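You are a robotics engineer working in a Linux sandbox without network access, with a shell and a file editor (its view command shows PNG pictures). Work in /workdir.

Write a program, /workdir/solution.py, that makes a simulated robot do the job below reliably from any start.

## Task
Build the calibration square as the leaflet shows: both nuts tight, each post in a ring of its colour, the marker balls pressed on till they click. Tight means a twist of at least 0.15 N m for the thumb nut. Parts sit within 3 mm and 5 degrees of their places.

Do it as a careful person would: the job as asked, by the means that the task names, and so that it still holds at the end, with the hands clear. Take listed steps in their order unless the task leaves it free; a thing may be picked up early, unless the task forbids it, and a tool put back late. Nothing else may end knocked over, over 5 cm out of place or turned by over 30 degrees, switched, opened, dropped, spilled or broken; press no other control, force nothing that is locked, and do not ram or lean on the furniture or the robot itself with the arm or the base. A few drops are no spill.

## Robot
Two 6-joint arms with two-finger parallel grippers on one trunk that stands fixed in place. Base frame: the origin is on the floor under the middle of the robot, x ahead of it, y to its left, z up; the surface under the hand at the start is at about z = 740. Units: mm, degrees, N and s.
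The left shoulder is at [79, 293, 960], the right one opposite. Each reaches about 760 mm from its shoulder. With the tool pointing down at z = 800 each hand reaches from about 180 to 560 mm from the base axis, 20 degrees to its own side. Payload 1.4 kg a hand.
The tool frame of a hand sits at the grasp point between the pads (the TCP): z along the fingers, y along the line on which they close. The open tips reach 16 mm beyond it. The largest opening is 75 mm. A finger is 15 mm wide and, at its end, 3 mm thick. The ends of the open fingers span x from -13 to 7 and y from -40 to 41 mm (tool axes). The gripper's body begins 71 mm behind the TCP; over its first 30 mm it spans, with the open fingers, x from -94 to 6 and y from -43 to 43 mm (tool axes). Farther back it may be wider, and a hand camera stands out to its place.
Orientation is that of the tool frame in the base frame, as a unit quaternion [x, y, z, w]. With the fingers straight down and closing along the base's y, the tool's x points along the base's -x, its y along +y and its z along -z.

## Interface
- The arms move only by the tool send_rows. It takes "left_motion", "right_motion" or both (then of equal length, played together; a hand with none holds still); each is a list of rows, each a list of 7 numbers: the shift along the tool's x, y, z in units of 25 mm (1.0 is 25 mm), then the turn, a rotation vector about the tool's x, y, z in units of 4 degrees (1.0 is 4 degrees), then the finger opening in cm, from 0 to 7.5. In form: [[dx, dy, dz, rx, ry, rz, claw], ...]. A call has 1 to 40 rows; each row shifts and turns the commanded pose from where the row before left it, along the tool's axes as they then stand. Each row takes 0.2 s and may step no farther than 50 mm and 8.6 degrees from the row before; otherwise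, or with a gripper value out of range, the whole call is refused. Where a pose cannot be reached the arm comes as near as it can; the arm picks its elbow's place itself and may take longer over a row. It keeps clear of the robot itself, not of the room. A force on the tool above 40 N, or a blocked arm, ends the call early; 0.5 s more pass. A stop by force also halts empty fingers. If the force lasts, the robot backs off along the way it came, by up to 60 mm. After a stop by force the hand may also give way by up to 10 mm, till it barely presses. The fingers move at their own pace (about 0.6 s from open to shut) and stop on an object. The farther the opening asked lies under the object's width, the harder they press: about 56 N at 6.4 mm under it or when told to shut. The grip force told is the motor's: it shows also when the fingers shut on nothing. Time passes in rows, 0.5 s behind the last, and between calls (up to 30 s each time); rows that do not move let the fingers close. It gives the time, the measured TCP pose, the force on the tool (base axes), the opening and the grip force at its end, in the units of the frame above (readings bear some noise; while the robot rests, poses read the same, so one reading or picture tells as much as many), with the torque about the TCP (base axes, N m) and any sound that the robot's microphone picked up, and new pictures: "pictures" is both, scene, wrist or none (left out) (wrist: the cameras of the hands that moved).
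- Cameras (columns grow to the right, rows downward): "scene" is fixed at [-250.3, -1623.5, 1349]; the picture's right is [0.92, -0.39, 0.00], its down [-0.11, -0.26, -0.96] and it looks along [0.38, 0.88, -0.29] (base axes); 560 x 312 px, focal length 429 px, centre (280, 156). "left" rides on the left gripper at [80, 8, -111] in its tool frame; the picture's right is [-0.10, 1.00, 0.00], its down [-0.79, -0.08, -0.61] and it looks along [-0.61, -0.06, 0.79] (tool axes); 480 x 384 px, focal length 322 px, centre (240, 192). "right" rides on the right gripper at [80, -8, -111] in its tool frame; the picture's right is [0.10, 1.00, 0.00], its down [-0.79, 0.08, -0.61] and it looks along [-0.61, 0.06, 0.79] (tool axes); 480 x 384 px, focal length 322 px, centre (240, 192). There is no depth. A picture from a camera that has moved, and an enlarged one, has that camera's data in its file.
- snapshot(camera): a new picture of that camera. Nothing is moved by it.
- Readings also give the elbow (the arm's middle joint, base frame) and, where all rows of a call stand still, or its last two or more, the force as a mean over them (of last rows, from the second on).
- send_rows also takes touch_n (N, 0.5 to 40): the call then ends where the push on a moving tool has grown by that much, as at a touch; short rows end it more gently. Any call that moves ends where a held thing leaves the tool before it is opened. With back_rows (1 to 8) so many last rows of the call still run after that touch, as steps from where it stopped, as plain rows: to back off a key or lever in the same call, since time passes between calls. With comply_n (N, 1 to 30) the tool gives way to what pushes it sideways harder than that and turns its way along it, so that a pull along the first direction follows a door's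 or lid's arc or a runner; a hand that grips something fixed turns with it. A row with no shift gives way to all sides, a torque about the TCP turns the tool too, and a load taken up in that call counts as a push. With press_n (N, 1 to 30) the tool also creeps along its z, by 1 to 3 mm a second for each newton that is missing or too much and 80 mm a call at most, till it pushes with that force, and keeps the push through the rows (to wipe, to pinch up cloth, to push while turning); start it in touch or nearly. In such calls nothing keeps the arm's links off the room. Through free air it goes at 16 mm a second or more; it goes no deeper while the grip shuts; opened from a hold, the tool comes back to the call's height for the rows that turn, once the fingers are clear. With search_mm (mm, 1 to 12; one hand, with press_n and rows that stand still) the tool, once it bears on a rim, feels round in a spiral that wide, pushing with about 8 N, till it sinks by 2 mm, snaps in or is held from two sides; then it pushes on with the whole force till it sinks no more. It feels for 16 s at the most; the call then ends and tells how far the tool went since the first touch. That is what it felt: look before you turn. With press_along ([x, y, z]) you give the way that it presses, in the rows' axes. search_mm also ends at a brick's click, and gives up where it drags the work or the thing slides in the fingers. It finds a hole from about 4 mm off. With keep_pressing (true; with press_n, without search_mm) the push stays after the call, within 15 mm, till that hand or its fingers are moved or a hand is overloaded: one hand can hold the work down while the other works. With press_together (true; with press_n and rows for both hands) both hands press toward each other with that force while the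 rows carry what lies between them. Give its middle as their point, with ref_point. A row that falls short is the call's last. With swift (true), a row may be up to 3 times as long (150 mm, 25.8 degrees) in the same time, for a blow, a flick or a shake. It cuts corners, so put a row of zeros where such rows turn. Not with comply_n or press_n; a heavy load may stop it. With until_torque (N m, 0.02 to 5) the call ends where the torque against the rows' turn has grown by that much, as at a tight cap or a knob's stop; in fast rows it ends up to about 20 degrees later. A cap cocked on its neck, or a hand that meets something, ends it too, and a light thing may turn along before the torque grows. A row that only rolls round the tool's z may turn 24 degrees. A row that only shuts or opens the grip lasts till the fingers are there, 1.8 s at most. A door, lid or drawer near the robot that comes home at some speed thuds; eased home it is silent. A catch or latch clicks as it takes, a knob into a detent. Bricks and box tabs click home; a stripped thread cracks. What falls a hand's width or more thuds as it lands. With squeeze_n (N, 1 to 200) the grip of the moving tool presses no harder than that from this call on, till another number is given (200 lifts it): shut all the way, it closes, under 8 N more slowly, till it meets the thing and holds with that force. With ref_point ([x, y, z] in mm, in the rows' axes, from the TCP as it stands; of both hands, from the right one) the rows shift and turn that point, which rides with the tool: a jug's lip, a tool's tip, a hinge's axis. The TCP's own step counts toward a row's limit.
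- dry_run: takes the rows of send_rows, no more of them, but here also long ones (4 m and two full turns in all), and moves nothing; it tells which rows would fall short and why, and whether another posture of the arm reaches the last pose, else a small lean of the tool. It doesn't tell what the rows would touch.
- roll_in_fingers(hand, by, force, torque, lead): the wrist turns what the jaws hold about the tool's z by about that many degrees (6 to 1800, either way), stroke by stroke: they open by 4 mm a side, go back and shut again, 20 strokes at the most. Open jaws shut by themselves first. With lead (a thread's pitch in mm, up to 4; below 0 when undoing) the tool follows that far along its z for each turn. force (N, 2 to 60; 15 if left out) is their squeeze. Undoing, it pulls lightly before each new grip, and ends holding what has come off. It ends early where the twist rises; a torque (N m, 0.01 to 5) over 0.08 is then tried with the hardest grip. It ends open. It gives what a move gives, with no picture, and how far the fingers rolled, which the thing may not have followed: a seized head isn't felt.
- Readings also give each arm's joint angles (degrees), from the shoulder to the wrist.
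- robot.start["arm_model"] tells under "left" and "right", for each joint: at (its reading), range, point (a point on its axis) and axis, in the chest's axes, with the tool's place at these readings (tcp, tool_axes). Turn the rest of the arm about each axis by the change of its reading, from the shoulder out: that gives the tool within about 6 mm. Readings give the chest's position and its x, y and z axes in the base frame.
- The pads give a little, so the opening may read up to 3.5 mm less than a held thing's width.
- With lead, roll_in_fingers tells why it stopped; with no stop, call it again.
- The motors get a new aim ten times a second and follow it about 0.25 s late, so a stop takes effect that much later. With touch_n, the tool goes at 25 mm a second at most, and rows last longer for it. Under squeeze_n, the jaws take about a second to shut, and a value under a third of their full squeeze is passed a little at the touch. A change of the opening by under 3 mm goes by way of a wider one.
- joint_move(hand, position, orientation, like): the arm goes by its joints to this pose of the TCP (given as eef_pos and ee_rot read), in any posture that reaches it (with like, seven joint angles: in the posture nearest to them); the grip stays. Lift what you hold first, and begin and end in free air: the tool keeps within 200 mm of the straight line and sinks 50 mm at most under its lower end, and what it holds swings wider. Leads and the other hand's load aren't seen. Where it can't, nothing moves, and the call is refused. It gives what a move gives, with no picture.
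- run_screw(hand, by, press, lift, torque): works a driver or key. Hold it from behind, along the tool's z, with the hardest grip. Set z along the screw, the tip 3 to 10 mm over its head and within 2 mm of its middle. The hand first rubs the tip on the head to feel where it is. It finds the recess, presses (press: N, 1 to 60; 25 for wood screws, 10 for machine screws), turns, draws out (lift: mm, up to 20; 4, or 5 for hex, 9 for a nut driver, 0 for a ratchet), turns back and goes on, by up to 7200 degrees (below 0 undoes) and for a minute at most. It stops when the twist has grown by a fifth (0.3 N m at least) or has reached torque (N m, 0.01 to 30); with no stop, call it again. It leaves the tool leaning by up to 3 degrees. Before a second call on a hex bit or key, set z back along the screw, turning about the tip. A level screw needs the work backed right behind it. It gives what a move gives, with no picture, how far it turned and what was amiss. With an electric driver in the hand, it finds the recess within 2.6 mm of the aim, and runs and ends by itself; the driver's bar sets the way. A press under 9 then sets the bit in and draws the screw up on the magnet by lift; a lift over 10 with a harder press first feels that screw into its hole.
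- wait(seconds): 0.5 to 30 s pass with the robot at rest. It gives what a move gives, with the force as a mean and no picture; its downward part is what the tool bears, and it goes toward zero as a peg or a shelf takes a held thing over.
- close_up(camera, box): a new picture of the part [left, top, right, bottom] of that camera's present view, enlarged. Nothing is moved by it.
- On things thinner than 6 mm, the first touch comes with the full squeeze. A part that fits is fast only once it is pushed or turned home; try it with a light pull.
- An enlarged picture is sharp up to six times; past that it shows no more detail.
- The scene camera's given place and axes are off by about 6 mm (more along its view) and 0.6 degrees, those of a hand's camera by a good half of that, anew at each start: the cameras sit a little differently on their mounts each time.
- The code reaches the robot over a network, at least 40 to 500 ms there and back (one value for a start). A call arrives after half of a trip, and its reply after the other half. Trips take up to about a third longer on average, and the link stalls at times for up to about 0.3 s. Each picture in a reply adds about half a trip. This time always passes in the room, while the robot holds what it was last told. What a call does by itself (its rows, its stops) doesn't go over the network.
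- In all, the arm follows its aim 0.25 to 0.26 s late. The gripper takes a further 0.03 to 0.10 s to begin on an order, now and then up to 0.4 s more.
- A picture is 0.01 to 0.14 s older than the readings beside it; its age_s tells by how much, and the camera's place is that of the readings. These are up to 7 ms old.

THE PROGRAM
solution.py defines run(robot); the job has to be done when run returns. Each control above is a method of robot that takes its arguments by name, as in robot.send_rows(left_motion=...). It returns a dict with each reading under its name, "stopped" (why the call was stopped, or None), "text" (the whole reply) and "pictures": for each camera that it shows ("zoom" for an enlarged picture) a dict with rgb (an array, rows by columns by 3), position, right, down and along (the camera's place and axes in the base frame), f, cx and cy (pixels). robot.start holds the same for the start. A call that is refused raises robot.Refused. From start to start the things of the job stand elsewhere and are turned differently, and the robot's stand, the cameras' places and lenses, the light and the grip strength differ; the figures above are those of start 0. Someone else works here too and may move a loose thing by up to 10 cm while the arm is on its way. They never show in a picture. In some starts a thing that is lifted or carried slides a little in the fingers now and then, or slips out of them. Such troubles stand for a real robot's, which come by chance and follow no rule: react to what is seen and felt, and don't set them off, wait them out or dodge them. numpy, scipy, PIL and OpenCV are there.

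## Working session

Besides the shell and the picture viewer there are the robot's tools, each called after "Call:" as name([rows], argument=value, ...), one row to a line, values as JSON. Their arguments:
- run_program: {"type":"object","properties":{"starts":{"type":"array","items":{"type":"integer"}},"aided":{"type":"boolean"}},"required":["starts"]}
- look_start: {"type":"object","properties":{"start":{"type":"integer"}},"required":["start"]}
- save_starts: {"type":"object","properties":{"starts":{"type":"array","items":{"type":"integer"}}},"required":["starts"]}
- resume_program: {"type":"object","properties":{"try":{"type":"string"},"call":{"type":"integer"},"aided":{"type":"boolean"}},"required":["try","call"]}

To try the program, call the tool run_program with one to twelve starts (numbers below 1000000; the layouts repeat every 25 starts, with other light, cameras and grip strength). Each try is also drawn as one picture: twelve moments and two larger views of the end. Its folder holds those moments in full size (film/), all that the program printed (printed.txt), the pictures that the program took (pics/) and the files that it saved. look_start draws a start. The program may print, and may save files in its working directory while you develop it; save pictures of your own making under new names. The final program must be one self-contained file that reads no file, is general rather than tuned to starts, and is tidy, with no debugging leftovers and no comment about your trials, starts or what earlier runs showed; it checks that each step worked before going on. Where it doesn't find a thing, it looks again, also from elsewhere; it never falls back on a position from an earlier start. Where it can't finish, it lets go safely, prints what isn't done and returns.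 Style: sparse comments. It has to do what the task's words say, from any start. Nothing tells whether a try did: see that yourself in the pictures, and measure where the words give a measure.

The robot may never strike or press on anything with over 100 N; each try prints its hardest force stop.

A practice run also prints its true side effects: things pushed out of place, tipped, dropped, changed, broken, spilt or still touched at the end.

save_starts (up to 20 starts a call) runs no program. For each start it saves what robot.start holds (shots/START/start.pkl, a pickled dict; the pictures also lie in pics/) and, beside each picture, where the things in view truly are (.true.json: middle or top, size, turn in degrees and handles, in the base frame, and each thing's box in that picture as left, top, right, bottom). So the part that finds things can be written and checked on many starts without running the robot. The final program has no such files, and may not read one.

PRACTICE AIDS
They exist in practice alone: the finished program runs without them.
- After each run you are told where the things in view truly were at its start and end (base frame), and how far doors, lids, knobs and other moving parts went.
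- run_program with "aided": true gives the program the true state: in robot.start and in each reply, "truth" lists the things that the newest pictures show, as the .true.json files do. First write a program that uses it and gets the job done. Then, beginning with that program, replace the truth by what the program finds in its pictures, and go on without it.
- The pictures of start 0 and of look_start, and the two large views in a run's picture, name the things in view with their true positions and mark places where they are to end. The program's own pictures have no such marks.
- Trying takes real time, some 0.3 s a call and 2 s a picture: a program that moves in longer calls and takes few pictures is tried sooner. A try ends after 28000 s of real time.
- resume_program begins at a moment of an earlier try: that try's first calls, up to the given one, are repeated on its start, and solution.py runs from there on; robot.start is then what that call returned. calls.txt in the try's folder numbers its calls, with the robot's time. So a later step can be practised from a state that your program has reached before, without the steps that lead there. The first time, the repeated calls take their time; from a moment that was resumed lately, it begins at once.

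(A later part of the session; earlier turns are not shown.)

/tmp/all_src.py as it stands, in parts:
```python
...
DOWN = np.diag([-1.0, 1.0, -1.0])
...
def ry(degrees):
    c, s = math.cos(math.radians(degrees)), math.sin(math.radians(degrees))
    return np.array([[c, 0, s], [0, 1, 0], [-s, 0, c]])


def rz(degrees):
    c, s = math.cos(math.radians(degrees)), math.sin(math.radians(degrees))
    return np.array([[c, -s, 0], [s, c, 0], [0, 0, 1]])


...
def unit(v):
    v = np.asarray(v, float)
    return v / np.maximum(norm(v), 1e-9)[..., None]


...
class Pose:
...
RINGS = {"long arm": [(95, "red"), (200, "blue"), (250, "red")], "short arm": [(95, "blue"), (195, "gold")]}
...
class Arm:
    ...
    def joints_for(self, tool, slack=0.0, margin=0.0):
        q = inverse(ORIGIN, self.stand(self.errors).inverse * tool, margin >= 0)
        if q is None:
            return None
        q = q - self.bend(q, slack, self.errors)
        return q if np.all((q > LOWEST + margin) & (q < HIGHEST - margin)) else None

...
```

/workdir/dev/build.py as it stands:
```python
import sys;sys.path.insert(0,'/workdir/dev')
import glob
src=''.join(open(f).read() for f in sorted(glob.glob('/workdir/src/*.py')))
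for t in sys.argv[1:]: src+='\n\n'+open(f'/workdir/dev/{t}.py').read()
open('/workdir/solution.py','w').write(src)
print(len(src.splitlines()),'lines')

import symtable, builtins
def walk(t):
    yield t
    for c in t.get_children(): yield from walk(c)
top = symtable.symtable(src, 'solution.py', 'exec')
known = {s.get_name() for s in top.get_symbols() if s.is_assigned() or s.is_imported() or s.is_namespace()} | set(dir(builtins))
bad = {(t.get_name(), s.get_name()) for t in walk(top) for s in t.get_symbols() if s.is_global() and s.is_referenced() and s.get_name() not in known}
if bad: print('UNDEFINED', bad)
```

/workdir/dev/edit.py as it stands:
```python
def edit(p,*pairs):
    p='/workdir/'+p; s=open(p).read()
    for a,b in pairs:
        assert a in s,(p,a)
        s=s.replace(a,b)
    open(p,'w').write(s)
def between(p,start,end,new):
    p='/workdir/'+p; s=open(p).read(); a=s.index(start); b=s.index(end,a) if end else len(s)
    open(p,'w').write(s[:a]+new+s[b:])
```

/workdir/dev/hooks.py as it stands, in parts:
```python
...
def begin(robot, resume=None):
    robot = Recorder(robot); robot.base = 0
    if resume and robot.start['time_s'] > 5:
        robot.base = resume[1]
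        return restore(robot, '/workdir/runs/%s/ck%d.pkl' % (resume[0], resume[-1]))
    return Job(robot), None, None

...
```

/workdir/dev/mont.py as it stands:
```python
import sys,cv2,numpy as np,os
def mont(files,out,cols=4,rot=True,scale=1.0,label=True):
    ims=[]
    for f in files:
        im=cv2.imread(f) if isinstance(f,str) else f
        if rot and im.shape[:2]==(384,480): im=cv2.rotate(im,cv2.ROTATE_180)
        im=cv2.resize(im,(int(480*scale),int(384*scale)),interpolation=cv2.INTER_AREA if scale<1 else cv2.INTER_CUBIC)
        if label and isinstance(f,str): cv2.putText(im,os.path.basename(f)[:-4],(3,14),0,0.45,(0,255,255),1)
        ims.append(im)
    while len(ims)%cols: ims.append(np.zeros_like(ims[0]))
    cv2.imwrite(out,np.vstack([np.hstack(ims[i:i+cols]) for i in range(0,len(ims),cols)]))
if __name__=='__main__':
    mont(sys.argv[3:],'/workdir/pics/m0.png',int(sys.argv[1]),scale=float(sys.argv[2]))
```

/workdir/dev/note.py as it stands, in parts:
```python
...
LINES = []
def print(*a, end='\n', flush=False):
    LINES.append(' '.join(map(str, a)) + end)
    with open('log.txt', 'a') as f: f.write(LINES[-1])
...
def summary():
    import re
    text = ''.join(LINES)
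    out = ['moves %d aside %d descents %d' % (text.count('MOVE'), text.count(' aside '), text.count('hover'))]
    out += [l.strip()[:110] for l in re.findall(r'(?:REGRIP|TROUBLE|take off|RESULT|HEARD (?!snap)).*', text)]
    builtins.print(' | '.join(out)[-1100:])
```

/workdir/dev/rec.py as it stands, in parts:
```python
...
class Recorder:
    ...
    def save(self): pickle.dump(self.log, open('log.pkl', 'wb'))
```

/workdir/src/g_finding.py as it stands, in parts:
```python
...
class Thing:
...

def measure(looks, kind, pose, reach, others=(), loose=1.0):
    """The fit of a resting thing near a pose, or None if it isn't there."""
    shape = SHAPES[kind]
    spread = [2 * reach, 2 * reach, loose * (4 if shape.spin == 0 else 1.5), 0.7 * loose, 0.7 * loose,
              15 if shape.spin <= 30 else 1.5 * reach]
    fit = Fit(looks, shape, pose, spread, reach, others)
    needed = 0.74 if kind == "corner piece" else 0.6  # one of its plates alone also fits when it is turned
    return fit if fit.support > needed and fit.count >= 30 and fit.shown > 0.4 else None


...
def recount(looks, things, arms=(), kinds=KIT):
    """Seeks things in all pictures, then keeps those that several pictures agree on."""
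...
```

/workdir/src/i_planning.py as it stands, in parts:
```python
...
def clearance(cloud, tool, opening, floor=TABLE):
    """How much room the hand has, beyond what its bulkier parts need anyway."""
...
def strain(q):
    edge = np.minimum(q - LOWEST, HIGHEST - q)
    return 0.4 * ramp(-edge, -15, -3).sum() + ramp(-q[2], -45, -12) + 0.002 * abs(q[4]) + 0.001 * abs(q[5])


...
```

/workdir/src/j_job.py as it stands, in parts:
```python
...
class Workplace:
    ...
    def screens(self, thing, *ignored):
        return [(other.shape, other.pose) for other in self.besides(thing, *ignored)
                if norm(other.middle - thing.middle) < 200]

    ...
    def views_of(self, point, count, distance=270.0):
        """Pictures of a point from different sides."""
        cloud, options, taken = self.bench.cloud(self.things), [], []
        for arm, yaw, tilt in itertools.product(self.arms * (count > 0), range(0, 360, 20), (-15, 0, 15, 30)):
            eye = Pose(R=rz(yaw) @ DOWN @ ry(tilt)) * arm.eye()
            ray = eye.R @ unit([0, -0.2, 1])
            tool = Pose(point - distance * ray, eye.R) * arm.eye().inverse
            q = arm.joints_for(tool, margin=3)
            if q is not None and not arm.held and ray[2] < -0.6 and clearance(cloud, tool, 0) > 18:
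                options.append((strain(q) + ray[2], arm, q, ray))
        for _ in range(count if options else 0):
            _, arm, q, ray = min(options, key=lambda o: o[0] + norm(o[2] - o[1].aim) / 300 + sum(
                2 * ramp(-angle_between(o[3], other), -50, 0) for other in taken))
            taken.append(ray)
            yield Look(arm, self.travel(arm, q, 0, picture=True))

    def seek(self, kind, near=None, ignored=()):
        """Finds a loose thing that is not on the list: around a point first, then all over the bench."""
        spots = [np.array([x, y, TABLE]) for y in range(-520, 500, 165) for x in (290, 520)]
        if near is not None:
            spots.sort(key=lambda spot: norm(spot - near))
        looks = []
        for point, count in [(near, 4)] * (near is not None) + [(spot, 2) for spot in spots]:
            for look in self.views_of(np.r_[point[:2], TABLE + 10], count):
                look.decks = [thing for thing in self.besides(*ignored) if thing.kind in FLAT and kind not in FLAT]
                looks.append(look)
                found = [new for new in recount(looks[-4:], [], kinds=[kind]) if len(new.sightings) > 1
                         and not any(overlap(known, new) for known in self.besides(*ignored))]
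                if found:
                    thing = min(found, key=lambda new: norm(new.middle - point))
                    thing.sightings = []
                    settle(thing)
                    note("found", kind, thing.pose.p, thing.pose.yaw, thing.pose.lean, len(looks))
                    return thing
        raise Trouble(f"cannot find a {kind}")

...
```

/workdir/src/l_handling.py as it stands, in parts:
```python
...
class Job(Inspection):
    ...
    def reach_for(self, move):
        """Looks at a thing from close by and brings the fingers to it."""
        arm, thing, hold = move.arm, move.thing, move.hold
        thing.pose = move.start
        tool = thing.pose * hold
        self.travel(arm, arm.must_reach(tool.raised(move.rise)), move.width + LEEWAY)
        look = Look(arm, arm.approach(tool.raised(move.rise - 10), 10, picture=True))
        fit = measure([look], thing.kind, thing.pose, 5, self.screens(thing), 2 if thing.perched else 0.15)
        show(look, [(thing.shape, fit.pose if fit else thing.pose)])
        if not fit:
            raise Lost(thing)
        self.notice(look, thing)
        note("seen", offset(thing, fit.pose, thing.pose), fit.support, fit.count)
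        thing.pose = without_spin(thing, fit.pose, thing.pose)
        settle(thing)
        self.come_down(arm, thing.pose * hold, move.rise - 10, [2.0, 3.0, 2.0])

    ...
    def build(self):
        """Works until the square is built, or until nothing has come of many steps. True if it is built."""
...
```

```bash
cd /workdir; python dev/mont.py 2 0.6 runs/041_start17/v001.jpg runs/041_start17/v002.jpg runs/041_start17/v003.jpg runs/041_start17/v010.jpg; ls runs/041_start17/pics | head -40; sed -n 1,27p src/g_finding.py; sed -n 70,117p src/g_finding.py; sed -n 160,262p src/g_finding.py
```

```text
091_right.json
091_right.png
095_left.json
095_left.png
100_left.json
100_left.png
101_left.json
101_left.png
102_left.json
102_left.png
106_left.json
106_left.png
110_left.json
110_left.png
111_left.json
111_left.png
114_left.json
114_left.png
121_left.json
121_left.png
122_left.json
122_left.png
124_left.json
124_left.png
130_left.json
130_left.png
144_left.json
144_left.png
147_left.json
147_left.png
153_left.json
153_left.png
159_left.json
159_left.png
162_left.json
162_left.png
165_left.json
165_left.png
167_right.json
167_right.png


# ---------------------------------------------------------------- finding things

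WOOD, HOLDER = -0.3, 7.5
KIT = {"corner piece": 1, "long arm": 1, "short arm": 1, "nut": 2, "level": 2,
       "red post": 2, "blue post": 2, "gold post": 2, "ball": 6}


def ring_samples(x, colour):
    return [((x + 7.8 * c, 7.8 * s, DECK), colour.replace("gold", "gilt")) for c, s, _ in ring_points(4)]


# For each kind: the colour and place of a patch that gives it away, the patch's area, and points of known colour.
SIGNS = {
    "corner piece": ("gilt", (0, 0, DECK), 270, ring_samples(0, "gold") + [
        (p, "steel") for a in (38, 65) for b in (-10, 10) for p in ((a, b, 10), (b, a, 10))]),
    **{kind: ("blue", (x, 0, DECK), 270, [s for ring in RINGS[kind] for s in ring_samples(*ring)] + [
        ((x, 0, DECK), "dark") for x in (39, 64, 115, 178)]) for kind, x in (("long arm", 200), ("short arm", 95))},
    "level": ("green", (0, 0, 9), 950, [((x, y, 10), "green") for x in (-19, -14, 14, 19) for y in (-5, 5)]),
    "nut": ("gold", (0, 0, 9.5), 600, [(p * 9 + 12 * UP, "gold") for p in ring_points(8)]),
    "ball": ("pale", (0, 0, 17.5), 340, [(p * 6 + 17.5 * UP, "pale") for p in ring_points(8)] + [(3 * UP, "dark")]),
    **{colour + " post": (colour, (0, 0, (SPIGOT + top) / 2), 130 + 6 * (top - SPIGOT),
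                          [((0, 0, z), colour) for z in np.linspace(SPIGOT + 3, top - 3, 6)])
       for colour, top in POST_TOP.items()}}


        self.tool = self.camera * self.arm.eye().inverse
        self.screens = [(hand_shape(round(self.width)), self.tool)]

    def patches(self, colour):
        """Middles and areas (pixels) of the patches of a colour."""
        soft = cv2.GaussianBlur(self.image, (0, 0), 0.8)
        match = likeness(soft, colour) > 0.45
        if colour == "pale":
            match &= tint(soft) > 0.08
            depth = cv2.distanceTransform(match.astype(np.uint8), cv2.DIST_L2, 5)
            rows, columns = np.nonzero((depth > 3.5) & (depth == ndimage.maximum_filter(depth, 13)))
            return [(np.array([c, r]), np.pi * depth[r, c] ** 2) for r, c in zip(rows, columns)]
        _, _, stats, middles = cv2.connectedComponentsWithStats(match.astype(np.uint8))
        return [(middle, area) for middle, area in zip(middles[1:], stats[1:, 4]) if area > 15]

    def spots(self, pixel, height, may_be_held):
        """Where a point at some height over the bench, the holder or the square can be."""
        at, higher = self.on_plane(pixel, TABLE + height), self.on_plane(pixel, TABLE + height + DECK)
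        around = self.sample(self.project(at - (height - 8) * UP + 16 * ring_points(12)))
        if may_be_held and np.median(tint(around)) < WOOD:
            at = self.on_plane(pixel, TABLE + height + HOLDER)
        return [at] + [higher] * any(solid.distance(deck.pose.local(higher - (height + 5) * UP)) < 0
                                     for deck in self.decks for solid in deck.shape.solids)

    def guesses(self, kind):
        """For each patch that may belong to this kind, the likely resting poses."""
        colour, anchor, usual, samples = SIGNS[kind]
        shape, colours = SHAPES[kind], np.array([c for _, c in samples])
        for pixel, area in self.patches(colour):
            poses = []
            for rest, at in [(rest, at) for rest in RESTS[kind] for at in self.spots(pixel, rest(anchor)[2], shape.spin == 0)]:
                if not (on_bench(at) and 0.3 < area * (self.camera.local(at)[2] / self.f) ** 2 / usual < 2.4):
                    continue
                yaws = np.arange(0, 360, 2.0) if shape.spin > 30 or 10 < rest.lean < 170 else [0]
                points = rest([p for p, _ in samples]) - rest(anchor)
                rgb = self.sample(self.project(at + np.array([points @ rz(yaw).T for yaw in yaws])))
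                score = sum(likeness(rgb[:, colours == c], c).sum(1) for c in set(colours)) / len(points)
                best = np.argmax(ndimage.gaussian_filter1d(score, 3, mode="wrap"))
                if score[best] > 0.6:
                    ends = (0, 180) if "post" in kind and rest.lean > 10 else (0,)
                    poses += [Pose(at, rz(yaws[best] + end)) * Pose(-rest(anchor)) * rest for end in ends]
            yield poses


def on_bench(p):
    return 150 < p[0] < 780 and -700 < p[1] < 560


                weight, left = both @ information @ both.T, miss + lever @ look.error
                weight = weight / (1 + left @ weight @ left / 25) ** 0.75
                used = np.r_[free, count * len(arms) + 6 * i + np.arange(6), size + np.arange(6)]
                J = np.hstack([lever @ slope, -np.eye(6), lever])
                A[np.ix_(used, used)] += J.T @ weight @ J
                b[used] -= J.T @ weight @ miss
            own = np.linalg.inv(A[size:, size:] + np.diag(np.repeat([0.25, 0.07], 3) ** -2.0))
            H += A[:size, :size] - A[:size, size:] @ own @ A[size:, :size]
            g += b[:size] - A[:size, size:] @ own @ b[size:]
            solved.append((look, own @ b[size:], own @ A[size:, :size]))
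        step = np.linalg.solve(H, g)
        for k, arm in enumerate(arms):
            arm.errors = arm.errors + step[k * count:(k + 1) * count]
        for thing, move in zip(things, step[count * len(arms):].reshape(-1, 6)):
            centre = Pose(thing.shape.middle)
            thing.pose = (thing.pose * centre).nudged(move) * centre.inverse
        for look, alone, coupled in solved:
            look.error = alone - coupled @ step


def add_sighting(thing, look, fit):
    both = np.kron(np.eye(2), look.camera.R)
    relative = look.camera.inverse * fit.pose * Pose(thing.shape.middle)
    thing.sightings.append((look, relative, both.T @ fit.information @ both, fit.support))


def spot(look, things, reach, kinds=KIT, fresh=True):
    """Finds things in a picture, and adds them or their sightings to the list."""
    look.refresh()
    for kind in kinds:
        shape, known, seen = SHAPES[kind], [thing for thing in things if thing.kind == kind], []
        starts = [[t.pose] for t in known if look.sees(t.middle[None])[0]]
        for poses in starts + (list(look.guesses(kind)) if fresh else []):
            if not poses or any(norm(look.project(poses[0](shape.middle)) - pixel) < 12 for pixel in seen):
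                continue
            best = None
            for pose in poses:
                fit = measure([look], kind, pose, reach, loose=reach / 2)
                if fit and (best is None or fit.support > best.support + 0.03):
                    best = fit
                if best and best.support > 0.9 and best.pose.lean < 10:
                    break
            if best:
                found = Thing(kind, best.pose)
                seen.append(look.project(found.middle))
                ray = unit(found.middle - look.camera.p)
                gaps = [norm(cross(t.middle - found.middle, ray)) + 0.3 * norm(t.middle - found.middle)
                        + 0.5 * angle_between(t.pose.R[:, 2], found.pose.R[:, 2]) for t in known]
                if not gaps or min(gaps) > 4 * reach:
                    known.append(found)
                    things.append(found)
                    gaps.append(0)
                thing = known[np.argmin(gaps)]
                if not (thing.sightings and thing.sightings[-1][0] is look):
                    add_sighting(thing, look, best)


def overlap(a, b):
    return min(solid.distance(a.pose.local(b.middle)) for solid in a.shape.solids) < 5


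def weed(things, spare=0):
    """Keeps the best seen things of each kind."""
    kept = []
    for thing in sorted(things, key=lambda t: -t.evidence * (1.5 - t.pose.lean / 180 + (t.shape.spin == 360))):
        if (thing.sightings and -4 < thing.floor - TABLE < 24 and not any(overlap(k, thing) for k in kept)
                and sum(k.kind == thing.kind for k in kept) < KIT[thing.kind] + spare):
            kept.append(thing)
    return kept


def balance(looks):
    """Takes each camera's white from the middle of the bench."""
    points = np.array(list(itertools.product(range(320, 560, 8), range(-440, 300, 8), [TABLE])))
    for arm in {look.arm for look in looks}:
        own = [look for look in looks if look.arm is arm]
        rgb = np.vstack([look.sample(look.project(points))[look.sees(points, grow=8)] for look in own])
        ratio = np.median(rgb[np.abs(tint(rgb) - np.median(tint(rgb))) < 0.05], 0)
        arm.white = arm.white * ratio
        for look in own:
            look.image /= ratio


def find_things(arms, looks):
    """Finds the parts in the pictures, and the arms' errors along with them."""
    things = []
    for i, look in enumerate(looks):
        spot(look, things, 7 if sum(other.arm is look.arm for other in looks[:i]) < 5 else 5)
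        calibrate(arms, things, 2)
        things = weed(things, 3)
    return recount(looks, things, arms)


def recount(looks, things, arms=(), kinds=KIT):
    """Seeks things in all pictures, then keeps those that several pictures agree on."""
    for spare in (8, 0):
        for thing in things:
            thing.sightings = []
        for look in looks:
            spot(look, things, 3, kinds, fresh=spare > 0)
        calibrate(arms, things)
        things = weed(things, spare)
    return things
```

View /workdir/pics/m0.png

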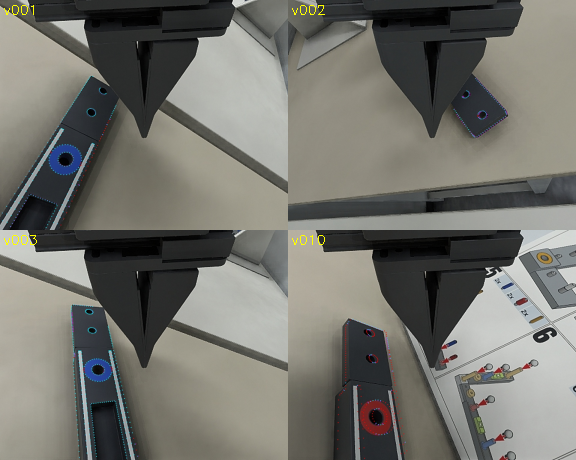

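```bash
cd /workdir; ls runs/041_start17/pics/*.png | sed -n 10,21p | xargs python dev/mont.py 4 0.6; grep -n "^class Fit" -A62 src/c_vision.py; cat dev/rec.py
```

```text
130:class Fit:
131-    """A shape's pose fitted to its edges in some views.
132-
133-    spread: prior deviations, mm and degrees, of a shift along and a turn about the axes of frame.
134-    """
135-
136-    def __init__(self, views, shape, pose, spread, reach=6.0, others=(), frame=np.eye(3), prior=None):
137-        centre = Pose(shape.middle)
138-        prior, at = (prior or pose) * centre, pose * centre
139-        both = np.kron(np.eye(2), frame)
140-        stiffness = both @ np.diag(1 / np.square(np.array(spread, float))) @ both.T
141-        self.support, self.count, self.information = 0.0, 0, np.zeros((6, 6))
142-        for reach in [r for r in (reach, reach * 0.6, reach * 0.35) if r > 1.2] + [1.2, 0.6]:
143-            found = [(view, *view.find_edges(shape, at * centre.inverse, reach, others)[1:]) for view in views]
144-            found = [f for f in found if len(f[1])]
145-            if not found or np.concatenate([f[4] > 0.2 for f in found]).mean() < 0.35:
146-                self.support, self.count = 0.0, 0
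147-                break
148-            for scale in (0.5, 0.3, 0.2, 0.12):
149-                self.information, pull, good = np.zeros((6, 6)), np.zeros(6), []
150-                for view, points, pixels, normal, strength in found:
151-                    world = at(points - shape.middle)
152-                    depth = np.maximum(view.camera.local(world)[:, 2], 10)
153-                    seen = view.project(world)
154-                    miss = ((pixels - seen) * normal).sum(1)
155-                    slant = -((seen - view.centre) * normal).sum(1) / view.f
156-                    push = np.c_[normal, slant] @ view.camera.R.T * (view.f / depth)[:, None]
157-                    J = np.c_[push, np.radians(cross(world - at.p, push))]
158-                    per_mm = view.f / depth
159-                    width = np.maximum(scale * reach * per_mm, 0.5)
160-                    weight = strength / (1 + (miss / width) ** 2) ** (2 if scale < 0.25 else 1)
161-                    weight /= np.maximum(0.7 * width, np.hypot(0.8, 0.15 * per_mm)) ** 2
162-                    J_weighted = J * weight[:, None]
163-                    # Blur makes a thing look a little larger or smaller, so its size counts for less.
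164-                    swell = J_weighted.sum(0) / (weight.sum() + 8)
165-                    self.information += J.T @ J_weighted - np.outer(swell, J_weighted.sum(0))
166-                    pull += J_weighted.T @ miss - swell * (weight @ miss)
167-                    good.append((strength > 0.2) & (np.abs(miss) < np.maximum(0.4 * per_mm, 1.0)))
168-                at = at.nudged(np.linalg.solve(self.information + stiffness, pull - stiffness @ at.minus(prior)))
169-                self.support, self.count = np.concatenate(good).mean(), int(np.concatenate(good).sum())
170-        self.pose = at * centre.inverse
171-        self.shown = len(np.concatenate(good)) / sum(shape.edges(self.pose.local(view.camera.p))[5].sum()
172-                                                     for view in views) if self.count else 0.0
173-        self.spread = np.sqrt(np.diag(np.linalg.inv(self.information + stiffness)))
import pickle, os, time
class Recorder:
    def __init__(self, robot):
        self.robot, self.start, self.Refused, self.log = robot, robot.start, robot.Refused, []
        self.keep('start', {}, robot.start)
    def keep(self, name, args, r):
        r = dict(r); r.pop('arm_model', None)
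        r['pictures'] = {k: {**p, 'rgb': None, 'sum': int(p['rgb'].astype(np.int64).sum())} for k, p in r.get('pictures', {}).items()}
        self.log.append((name, args, r))
    def __getattr__(self, name):
        def call(**args):
            r = getattr(self.robot, name)(**args); self.keep(name, args, r); return r
        return call
    def save(self): pickle.dump(self.log, open('log.pkl', 'wb'))
```

View /workdir/pics/m0.png

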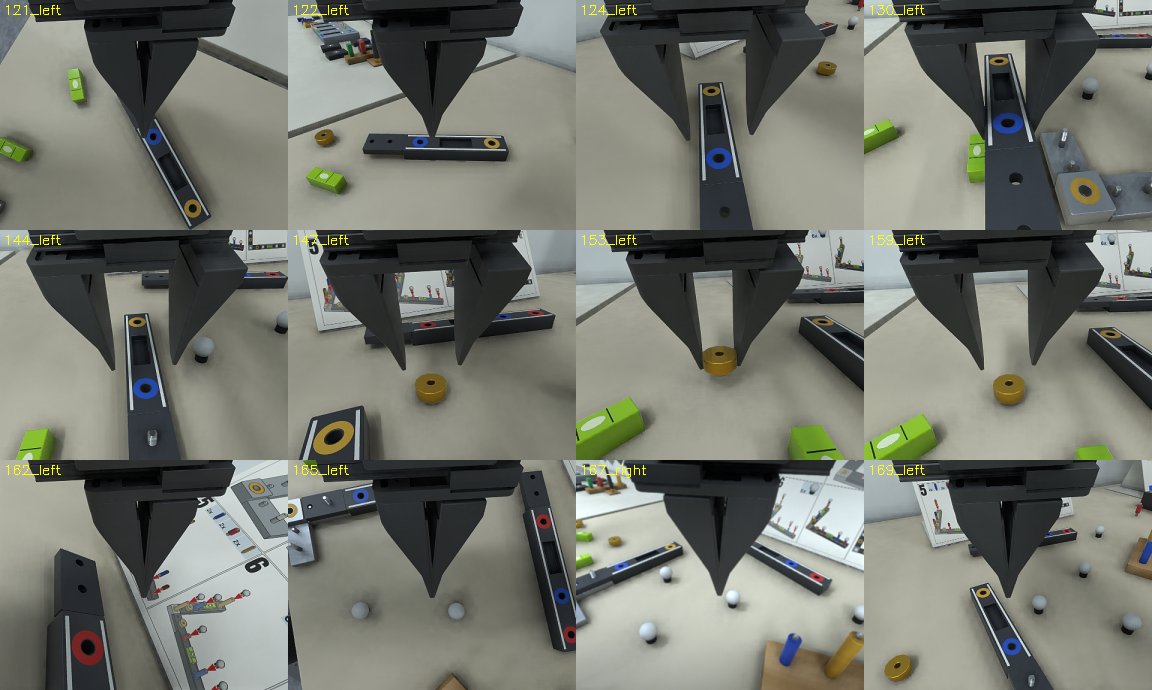

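```bash
cd /workdir/dev; python - <<'E'
from edit import *
edit('src/j_job.py',
('''        for arm, yaw, tilt in itertools.product(self.arms * (count > 0), range(0, 360, 20), (-15, 0, 15, 30)):
            eye = Pose(R=rz(yaw) @ DOWN @ ry(tilt)) * arm.eye()
            ray = eye.R @ unit([0, -0.2, 1])
            tool = Pose(point - distance * ray, eye.R) * arm.eye().inverse
            q = arm.joints_for(tool, margin=3)
            if q is not None and not arm.held and ray[2] < -0.6 and clearance(cloud, tool, 0) > 18:
                options.append((strain(q) + ray[2], arm, q, ray))
''','''        for farther in (0, 70, 140):
            if len(options) >= 2 * count:
                break
            for arm, yaw, tilt in itertools.product(self.arms, range(0, 360, 20), (-15, 0, 15, 30)):
                eye = Pose(R=rz(yaw) @ DOWN @ ry(tilt)) * arm.eye()
                ray = eye.R @ unit([0, -0.2, 1])
                tool = Pose(point - (distance + farther) * ray, eye.R) * arm.eye().inverse
                q = arm.joints_for(tool, margin=3)
                if q is not None and not arm.held and ray[2] < -0.6 and clearance(cloud, tool, 0) > 18:
                    options.append((strain(q) + ray[2] + farther / 150, arm, q, ray))
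'''),
('for y in range(-520, 500, 165) for x in (290, 520)]','for y in range(-520, 500, 165) for x in (280, 470, 650)]'),
('''                found = [new for new in recount(looks[-4:], [], kinds=[kind]) if len(new.sightings) > 1
''','''                before = [Thing(kind, thing.pose) for thing in ignored if thing and thing.kind == kind]
                found = [new for new in recount(looks[-4:], before, kinds=[kind]) if len(new.sightings) > 1
'''))
edit('src/g_finding.py',
('def measure(looks, kind, pose, reach, others=(), loose=1.0):','def measure(looks, kind, pose, reach, others=(), loose=1.0, share=0.4):'),
('fit.shown > 0.4 else','fit.shown > share else'))
edit('src/l_handling.py',
('''        fit = measure([look], thing.kind, thing.pose, 5, self.screens(thing), 2 if thing.perched else 0.15)
''','''        fit = measure([look], thing.kind, thing.pose, 5, self.screens(thing), 2 if thing.perched else 0.15,
                      0.15 if thing.kind in RINGS else 0.4)
'''))
E
cat > t_b.py <<'E'
def run(robot):
    job, move, place = begin(robot, RESUME)
    try:
        advance = job.advance
        job.advance = lambda: ''.join(LINES).count('TROUBLE') < 3 and not all(p.thing for p in job.steps[1]) and advance()
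        job.build()
    except Exception: builtins.print(traceback.format_exc()[-700:])
    finally: job.robot.save(); summary()
RESUME = ('041_start17', 124)
E
cd ..; python dev/build.py rec note hooks t_b
```

```text
2410 lines
```

Call:
resume_program(try="041_start17", call=124)

```text
start 17: the program ran to its end; ended at 598 s after 56 calls; force stops 0; side effects: none; picture: runs/042_start17/film.png
truly, at the start (base frame, mm): corner piece middle [531.0, 185.0, 756.0], turned 152.0 degrees; long arm middle [696.0, 16.0, 750.0], turned -96.0 degrees; short arm middle [673.0, 352.0, 750.0], turned -87.0 degrees; spirit level middle [453.0, 352.0, 749.0], turned -53.0 degrees; spirit level middle [420.0, 206.0, 749.0], turned 36.0 degrees; tall gold post middle [537.0, -167.0, 786.0], turned -62.0 degrees; short red post middle [392.0, -366.0, 759.0], turned 136.0 degrees; medium blue post middle [519.0, -228.0, 775.0], turned -62.0 degrees; short red post middle [708.0, -371.0, 759.0], turned 39.0 degrees; medium blue post middle [516.0, -128.0, 775.0], turned -62.0 degrees; tall gold post middle [559.0, -207.0, 786.0], turned -62.0 degrees; thumb nut middle [467.0, 435.0, 747.0], turned -118.0 degrees; thumb nut middle [595.0, 93.0, 747.0], turned -98.0 degrees; marker ball middle [511.0, 94.0, 754.0], turned 83.0 degrees; marker ball middle [656.0, -168.0, 754.0], turned 126.0 degrees; marker ball middle [431.0, 8.0, 754.0], turned -38.0 degrees
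truly, at the end (base frame, mm): corner piece middle [396.0, 133.0, 756.0], turned -90.0 degrees; long arm middle [368.0, 17.0, 750.0], turned -90.0 degrees; short arm middle [485.0, 160.0, 750.0], turned 0.0 degrees; spirit level middle [453.0, 352.0, 749.0], turned -53.0 degrees; spirit level middle [417.0, 241.0, 749.0], turned 0.0 degrees; tall gold post middle [537.0, -167.0, 786.0], turned -62.0 degrees; short red post middle [392.0, -366.0, 759.0], turned 136.0 degrees; short red post middle [708.0, -371.0, 759.0], turned 39.0 degrees; medium blue post middle [516.0, -128.0, 775.0], turned -62.0 degrees; thumb nut middle [467.0, 435.0, 747.0], turned -118.0 degrees; thumb nut middle [499.0, 280.0, 747.0], turned -84.0 degrees; marker ball middle [511.0, 94.0, 754.0], turned 83.0 degrees; marker ball middle [656.0, -168.0, 754.0], turned 126.0 degrees; marker ball middle [431.0, 8.0, 754.0], turned -38.0 degrees; marker ball middle [477.0, -359.0, 754.0], turned -78.0 degrees; marker ball middle [448.0, -277.0, 762.0], turned -27.0 degrees
moves 4 aside 3 descents 2 | REGRIP [2.4 -0.3 1.8 -0.0 3.6 -0.5] 0.68
```

```bash
cd /workdir; cut -c1-200 runs/042_start17/log.txt | head -70
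```

```text
[ck124 427s] MOVE long arm left aside [714.8 157.9 740.0] None 2.56 44.0
[v1] seen [-1.7 0.2 -0.3 -0.1 0.0 0.1] 0.99 228
 dragged [658.3 108.3 766.3] [6.4 -1.3 0.8]
 found long arm [634.0 161.1 740.0] -79.27 0.0 2
[ck131 460s] MOVE long arm left aside [634.0 161.1 740.0] None 1.44 30.0
[v2] seen [-1.1 0.2 -0.0 0.0 -0.0 0.0] 1.0 146
 dragged [594.7 125.7 771.3] [3.9 -0.4 0.9]
 found long arm [573.0 142.3 740.0] -63.85 0.0 2
[ck138 495s] MOVE long arm left aside [573.0 142.3 740.0] [488.2 424.3 740.0] 1.86 36.0
[v3] seen [-0.5 1.6 -0.0 -0.0 -0.0 0.1] 0.87 492
 closed 31.9 [-0.2 -0.0 0.4]
[ck143 510s] grip [2.3 -0.3 1.9 0.1 3.5 -0.5] 0.71 430
[v4] REGRIP [2.4 -0.3 1.8 -0.0 3.6 -0.5] 0.68
 grip [0.0 0.0 0.0 0.0 0.0 0.0] 0.0 0
[v5]   hover 6 [2.0 -2.2 3.5]
 2.9,-2.1,3.7 2.7,-2.1,1.2   sunk [-1.7 -1.3 -0.4] [-0.7 -0.3 1.8]
 left at [0.3 -0.8 0.6 0.1 -0.2 -0.5] 0.86 488
[v6][ck161 553s] MOVE long arm left place [492.5 421.2 740.0] [370.9 160.2 740.0] 0.11 0.0
[v7] seen [0.5 0.6 0.1 -0.0 -0.0 0.1] 0.89 490
 closed 31.8 [0.8 -0.1 0.6]
[ck166 567s] grip [0.2 -0.4 0.3 -0.0 0.4 -0.2] 0.86 302
 flat corner piece [0.1 -0.3 -0.1 0.0 -0.0 0.0] 0.95 224
[v8]   hover 2 [0.6 0.1 0.4]
 0.1,0.3,19.3 -0.2,0.9,12.4 0.0,0.3,5.6 0.5,-0.4,1.6 0.3,-0.6,0.6   sunk [-0.1 0.2 0.0] [-1.8 1.8 2.2]
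 left at [0.0 -0.0 1.5 -0.2 -0.2 0.1] 0.88 465
[v9]
```

```bash
cd /workdir; cp -r src bak/src_1802; python dev/build.py rec note hooks t_a; nproc; free -g | head -2; df -h /workdir | tail -1; du -sh runs
```

```text
2417 lines
2
               total        used        free      shared  buff/cache   available
Mem:               3           0           3           0           0           3
/dev/vda        252G  4.6G   77G   6% /
3.2G	runs
```

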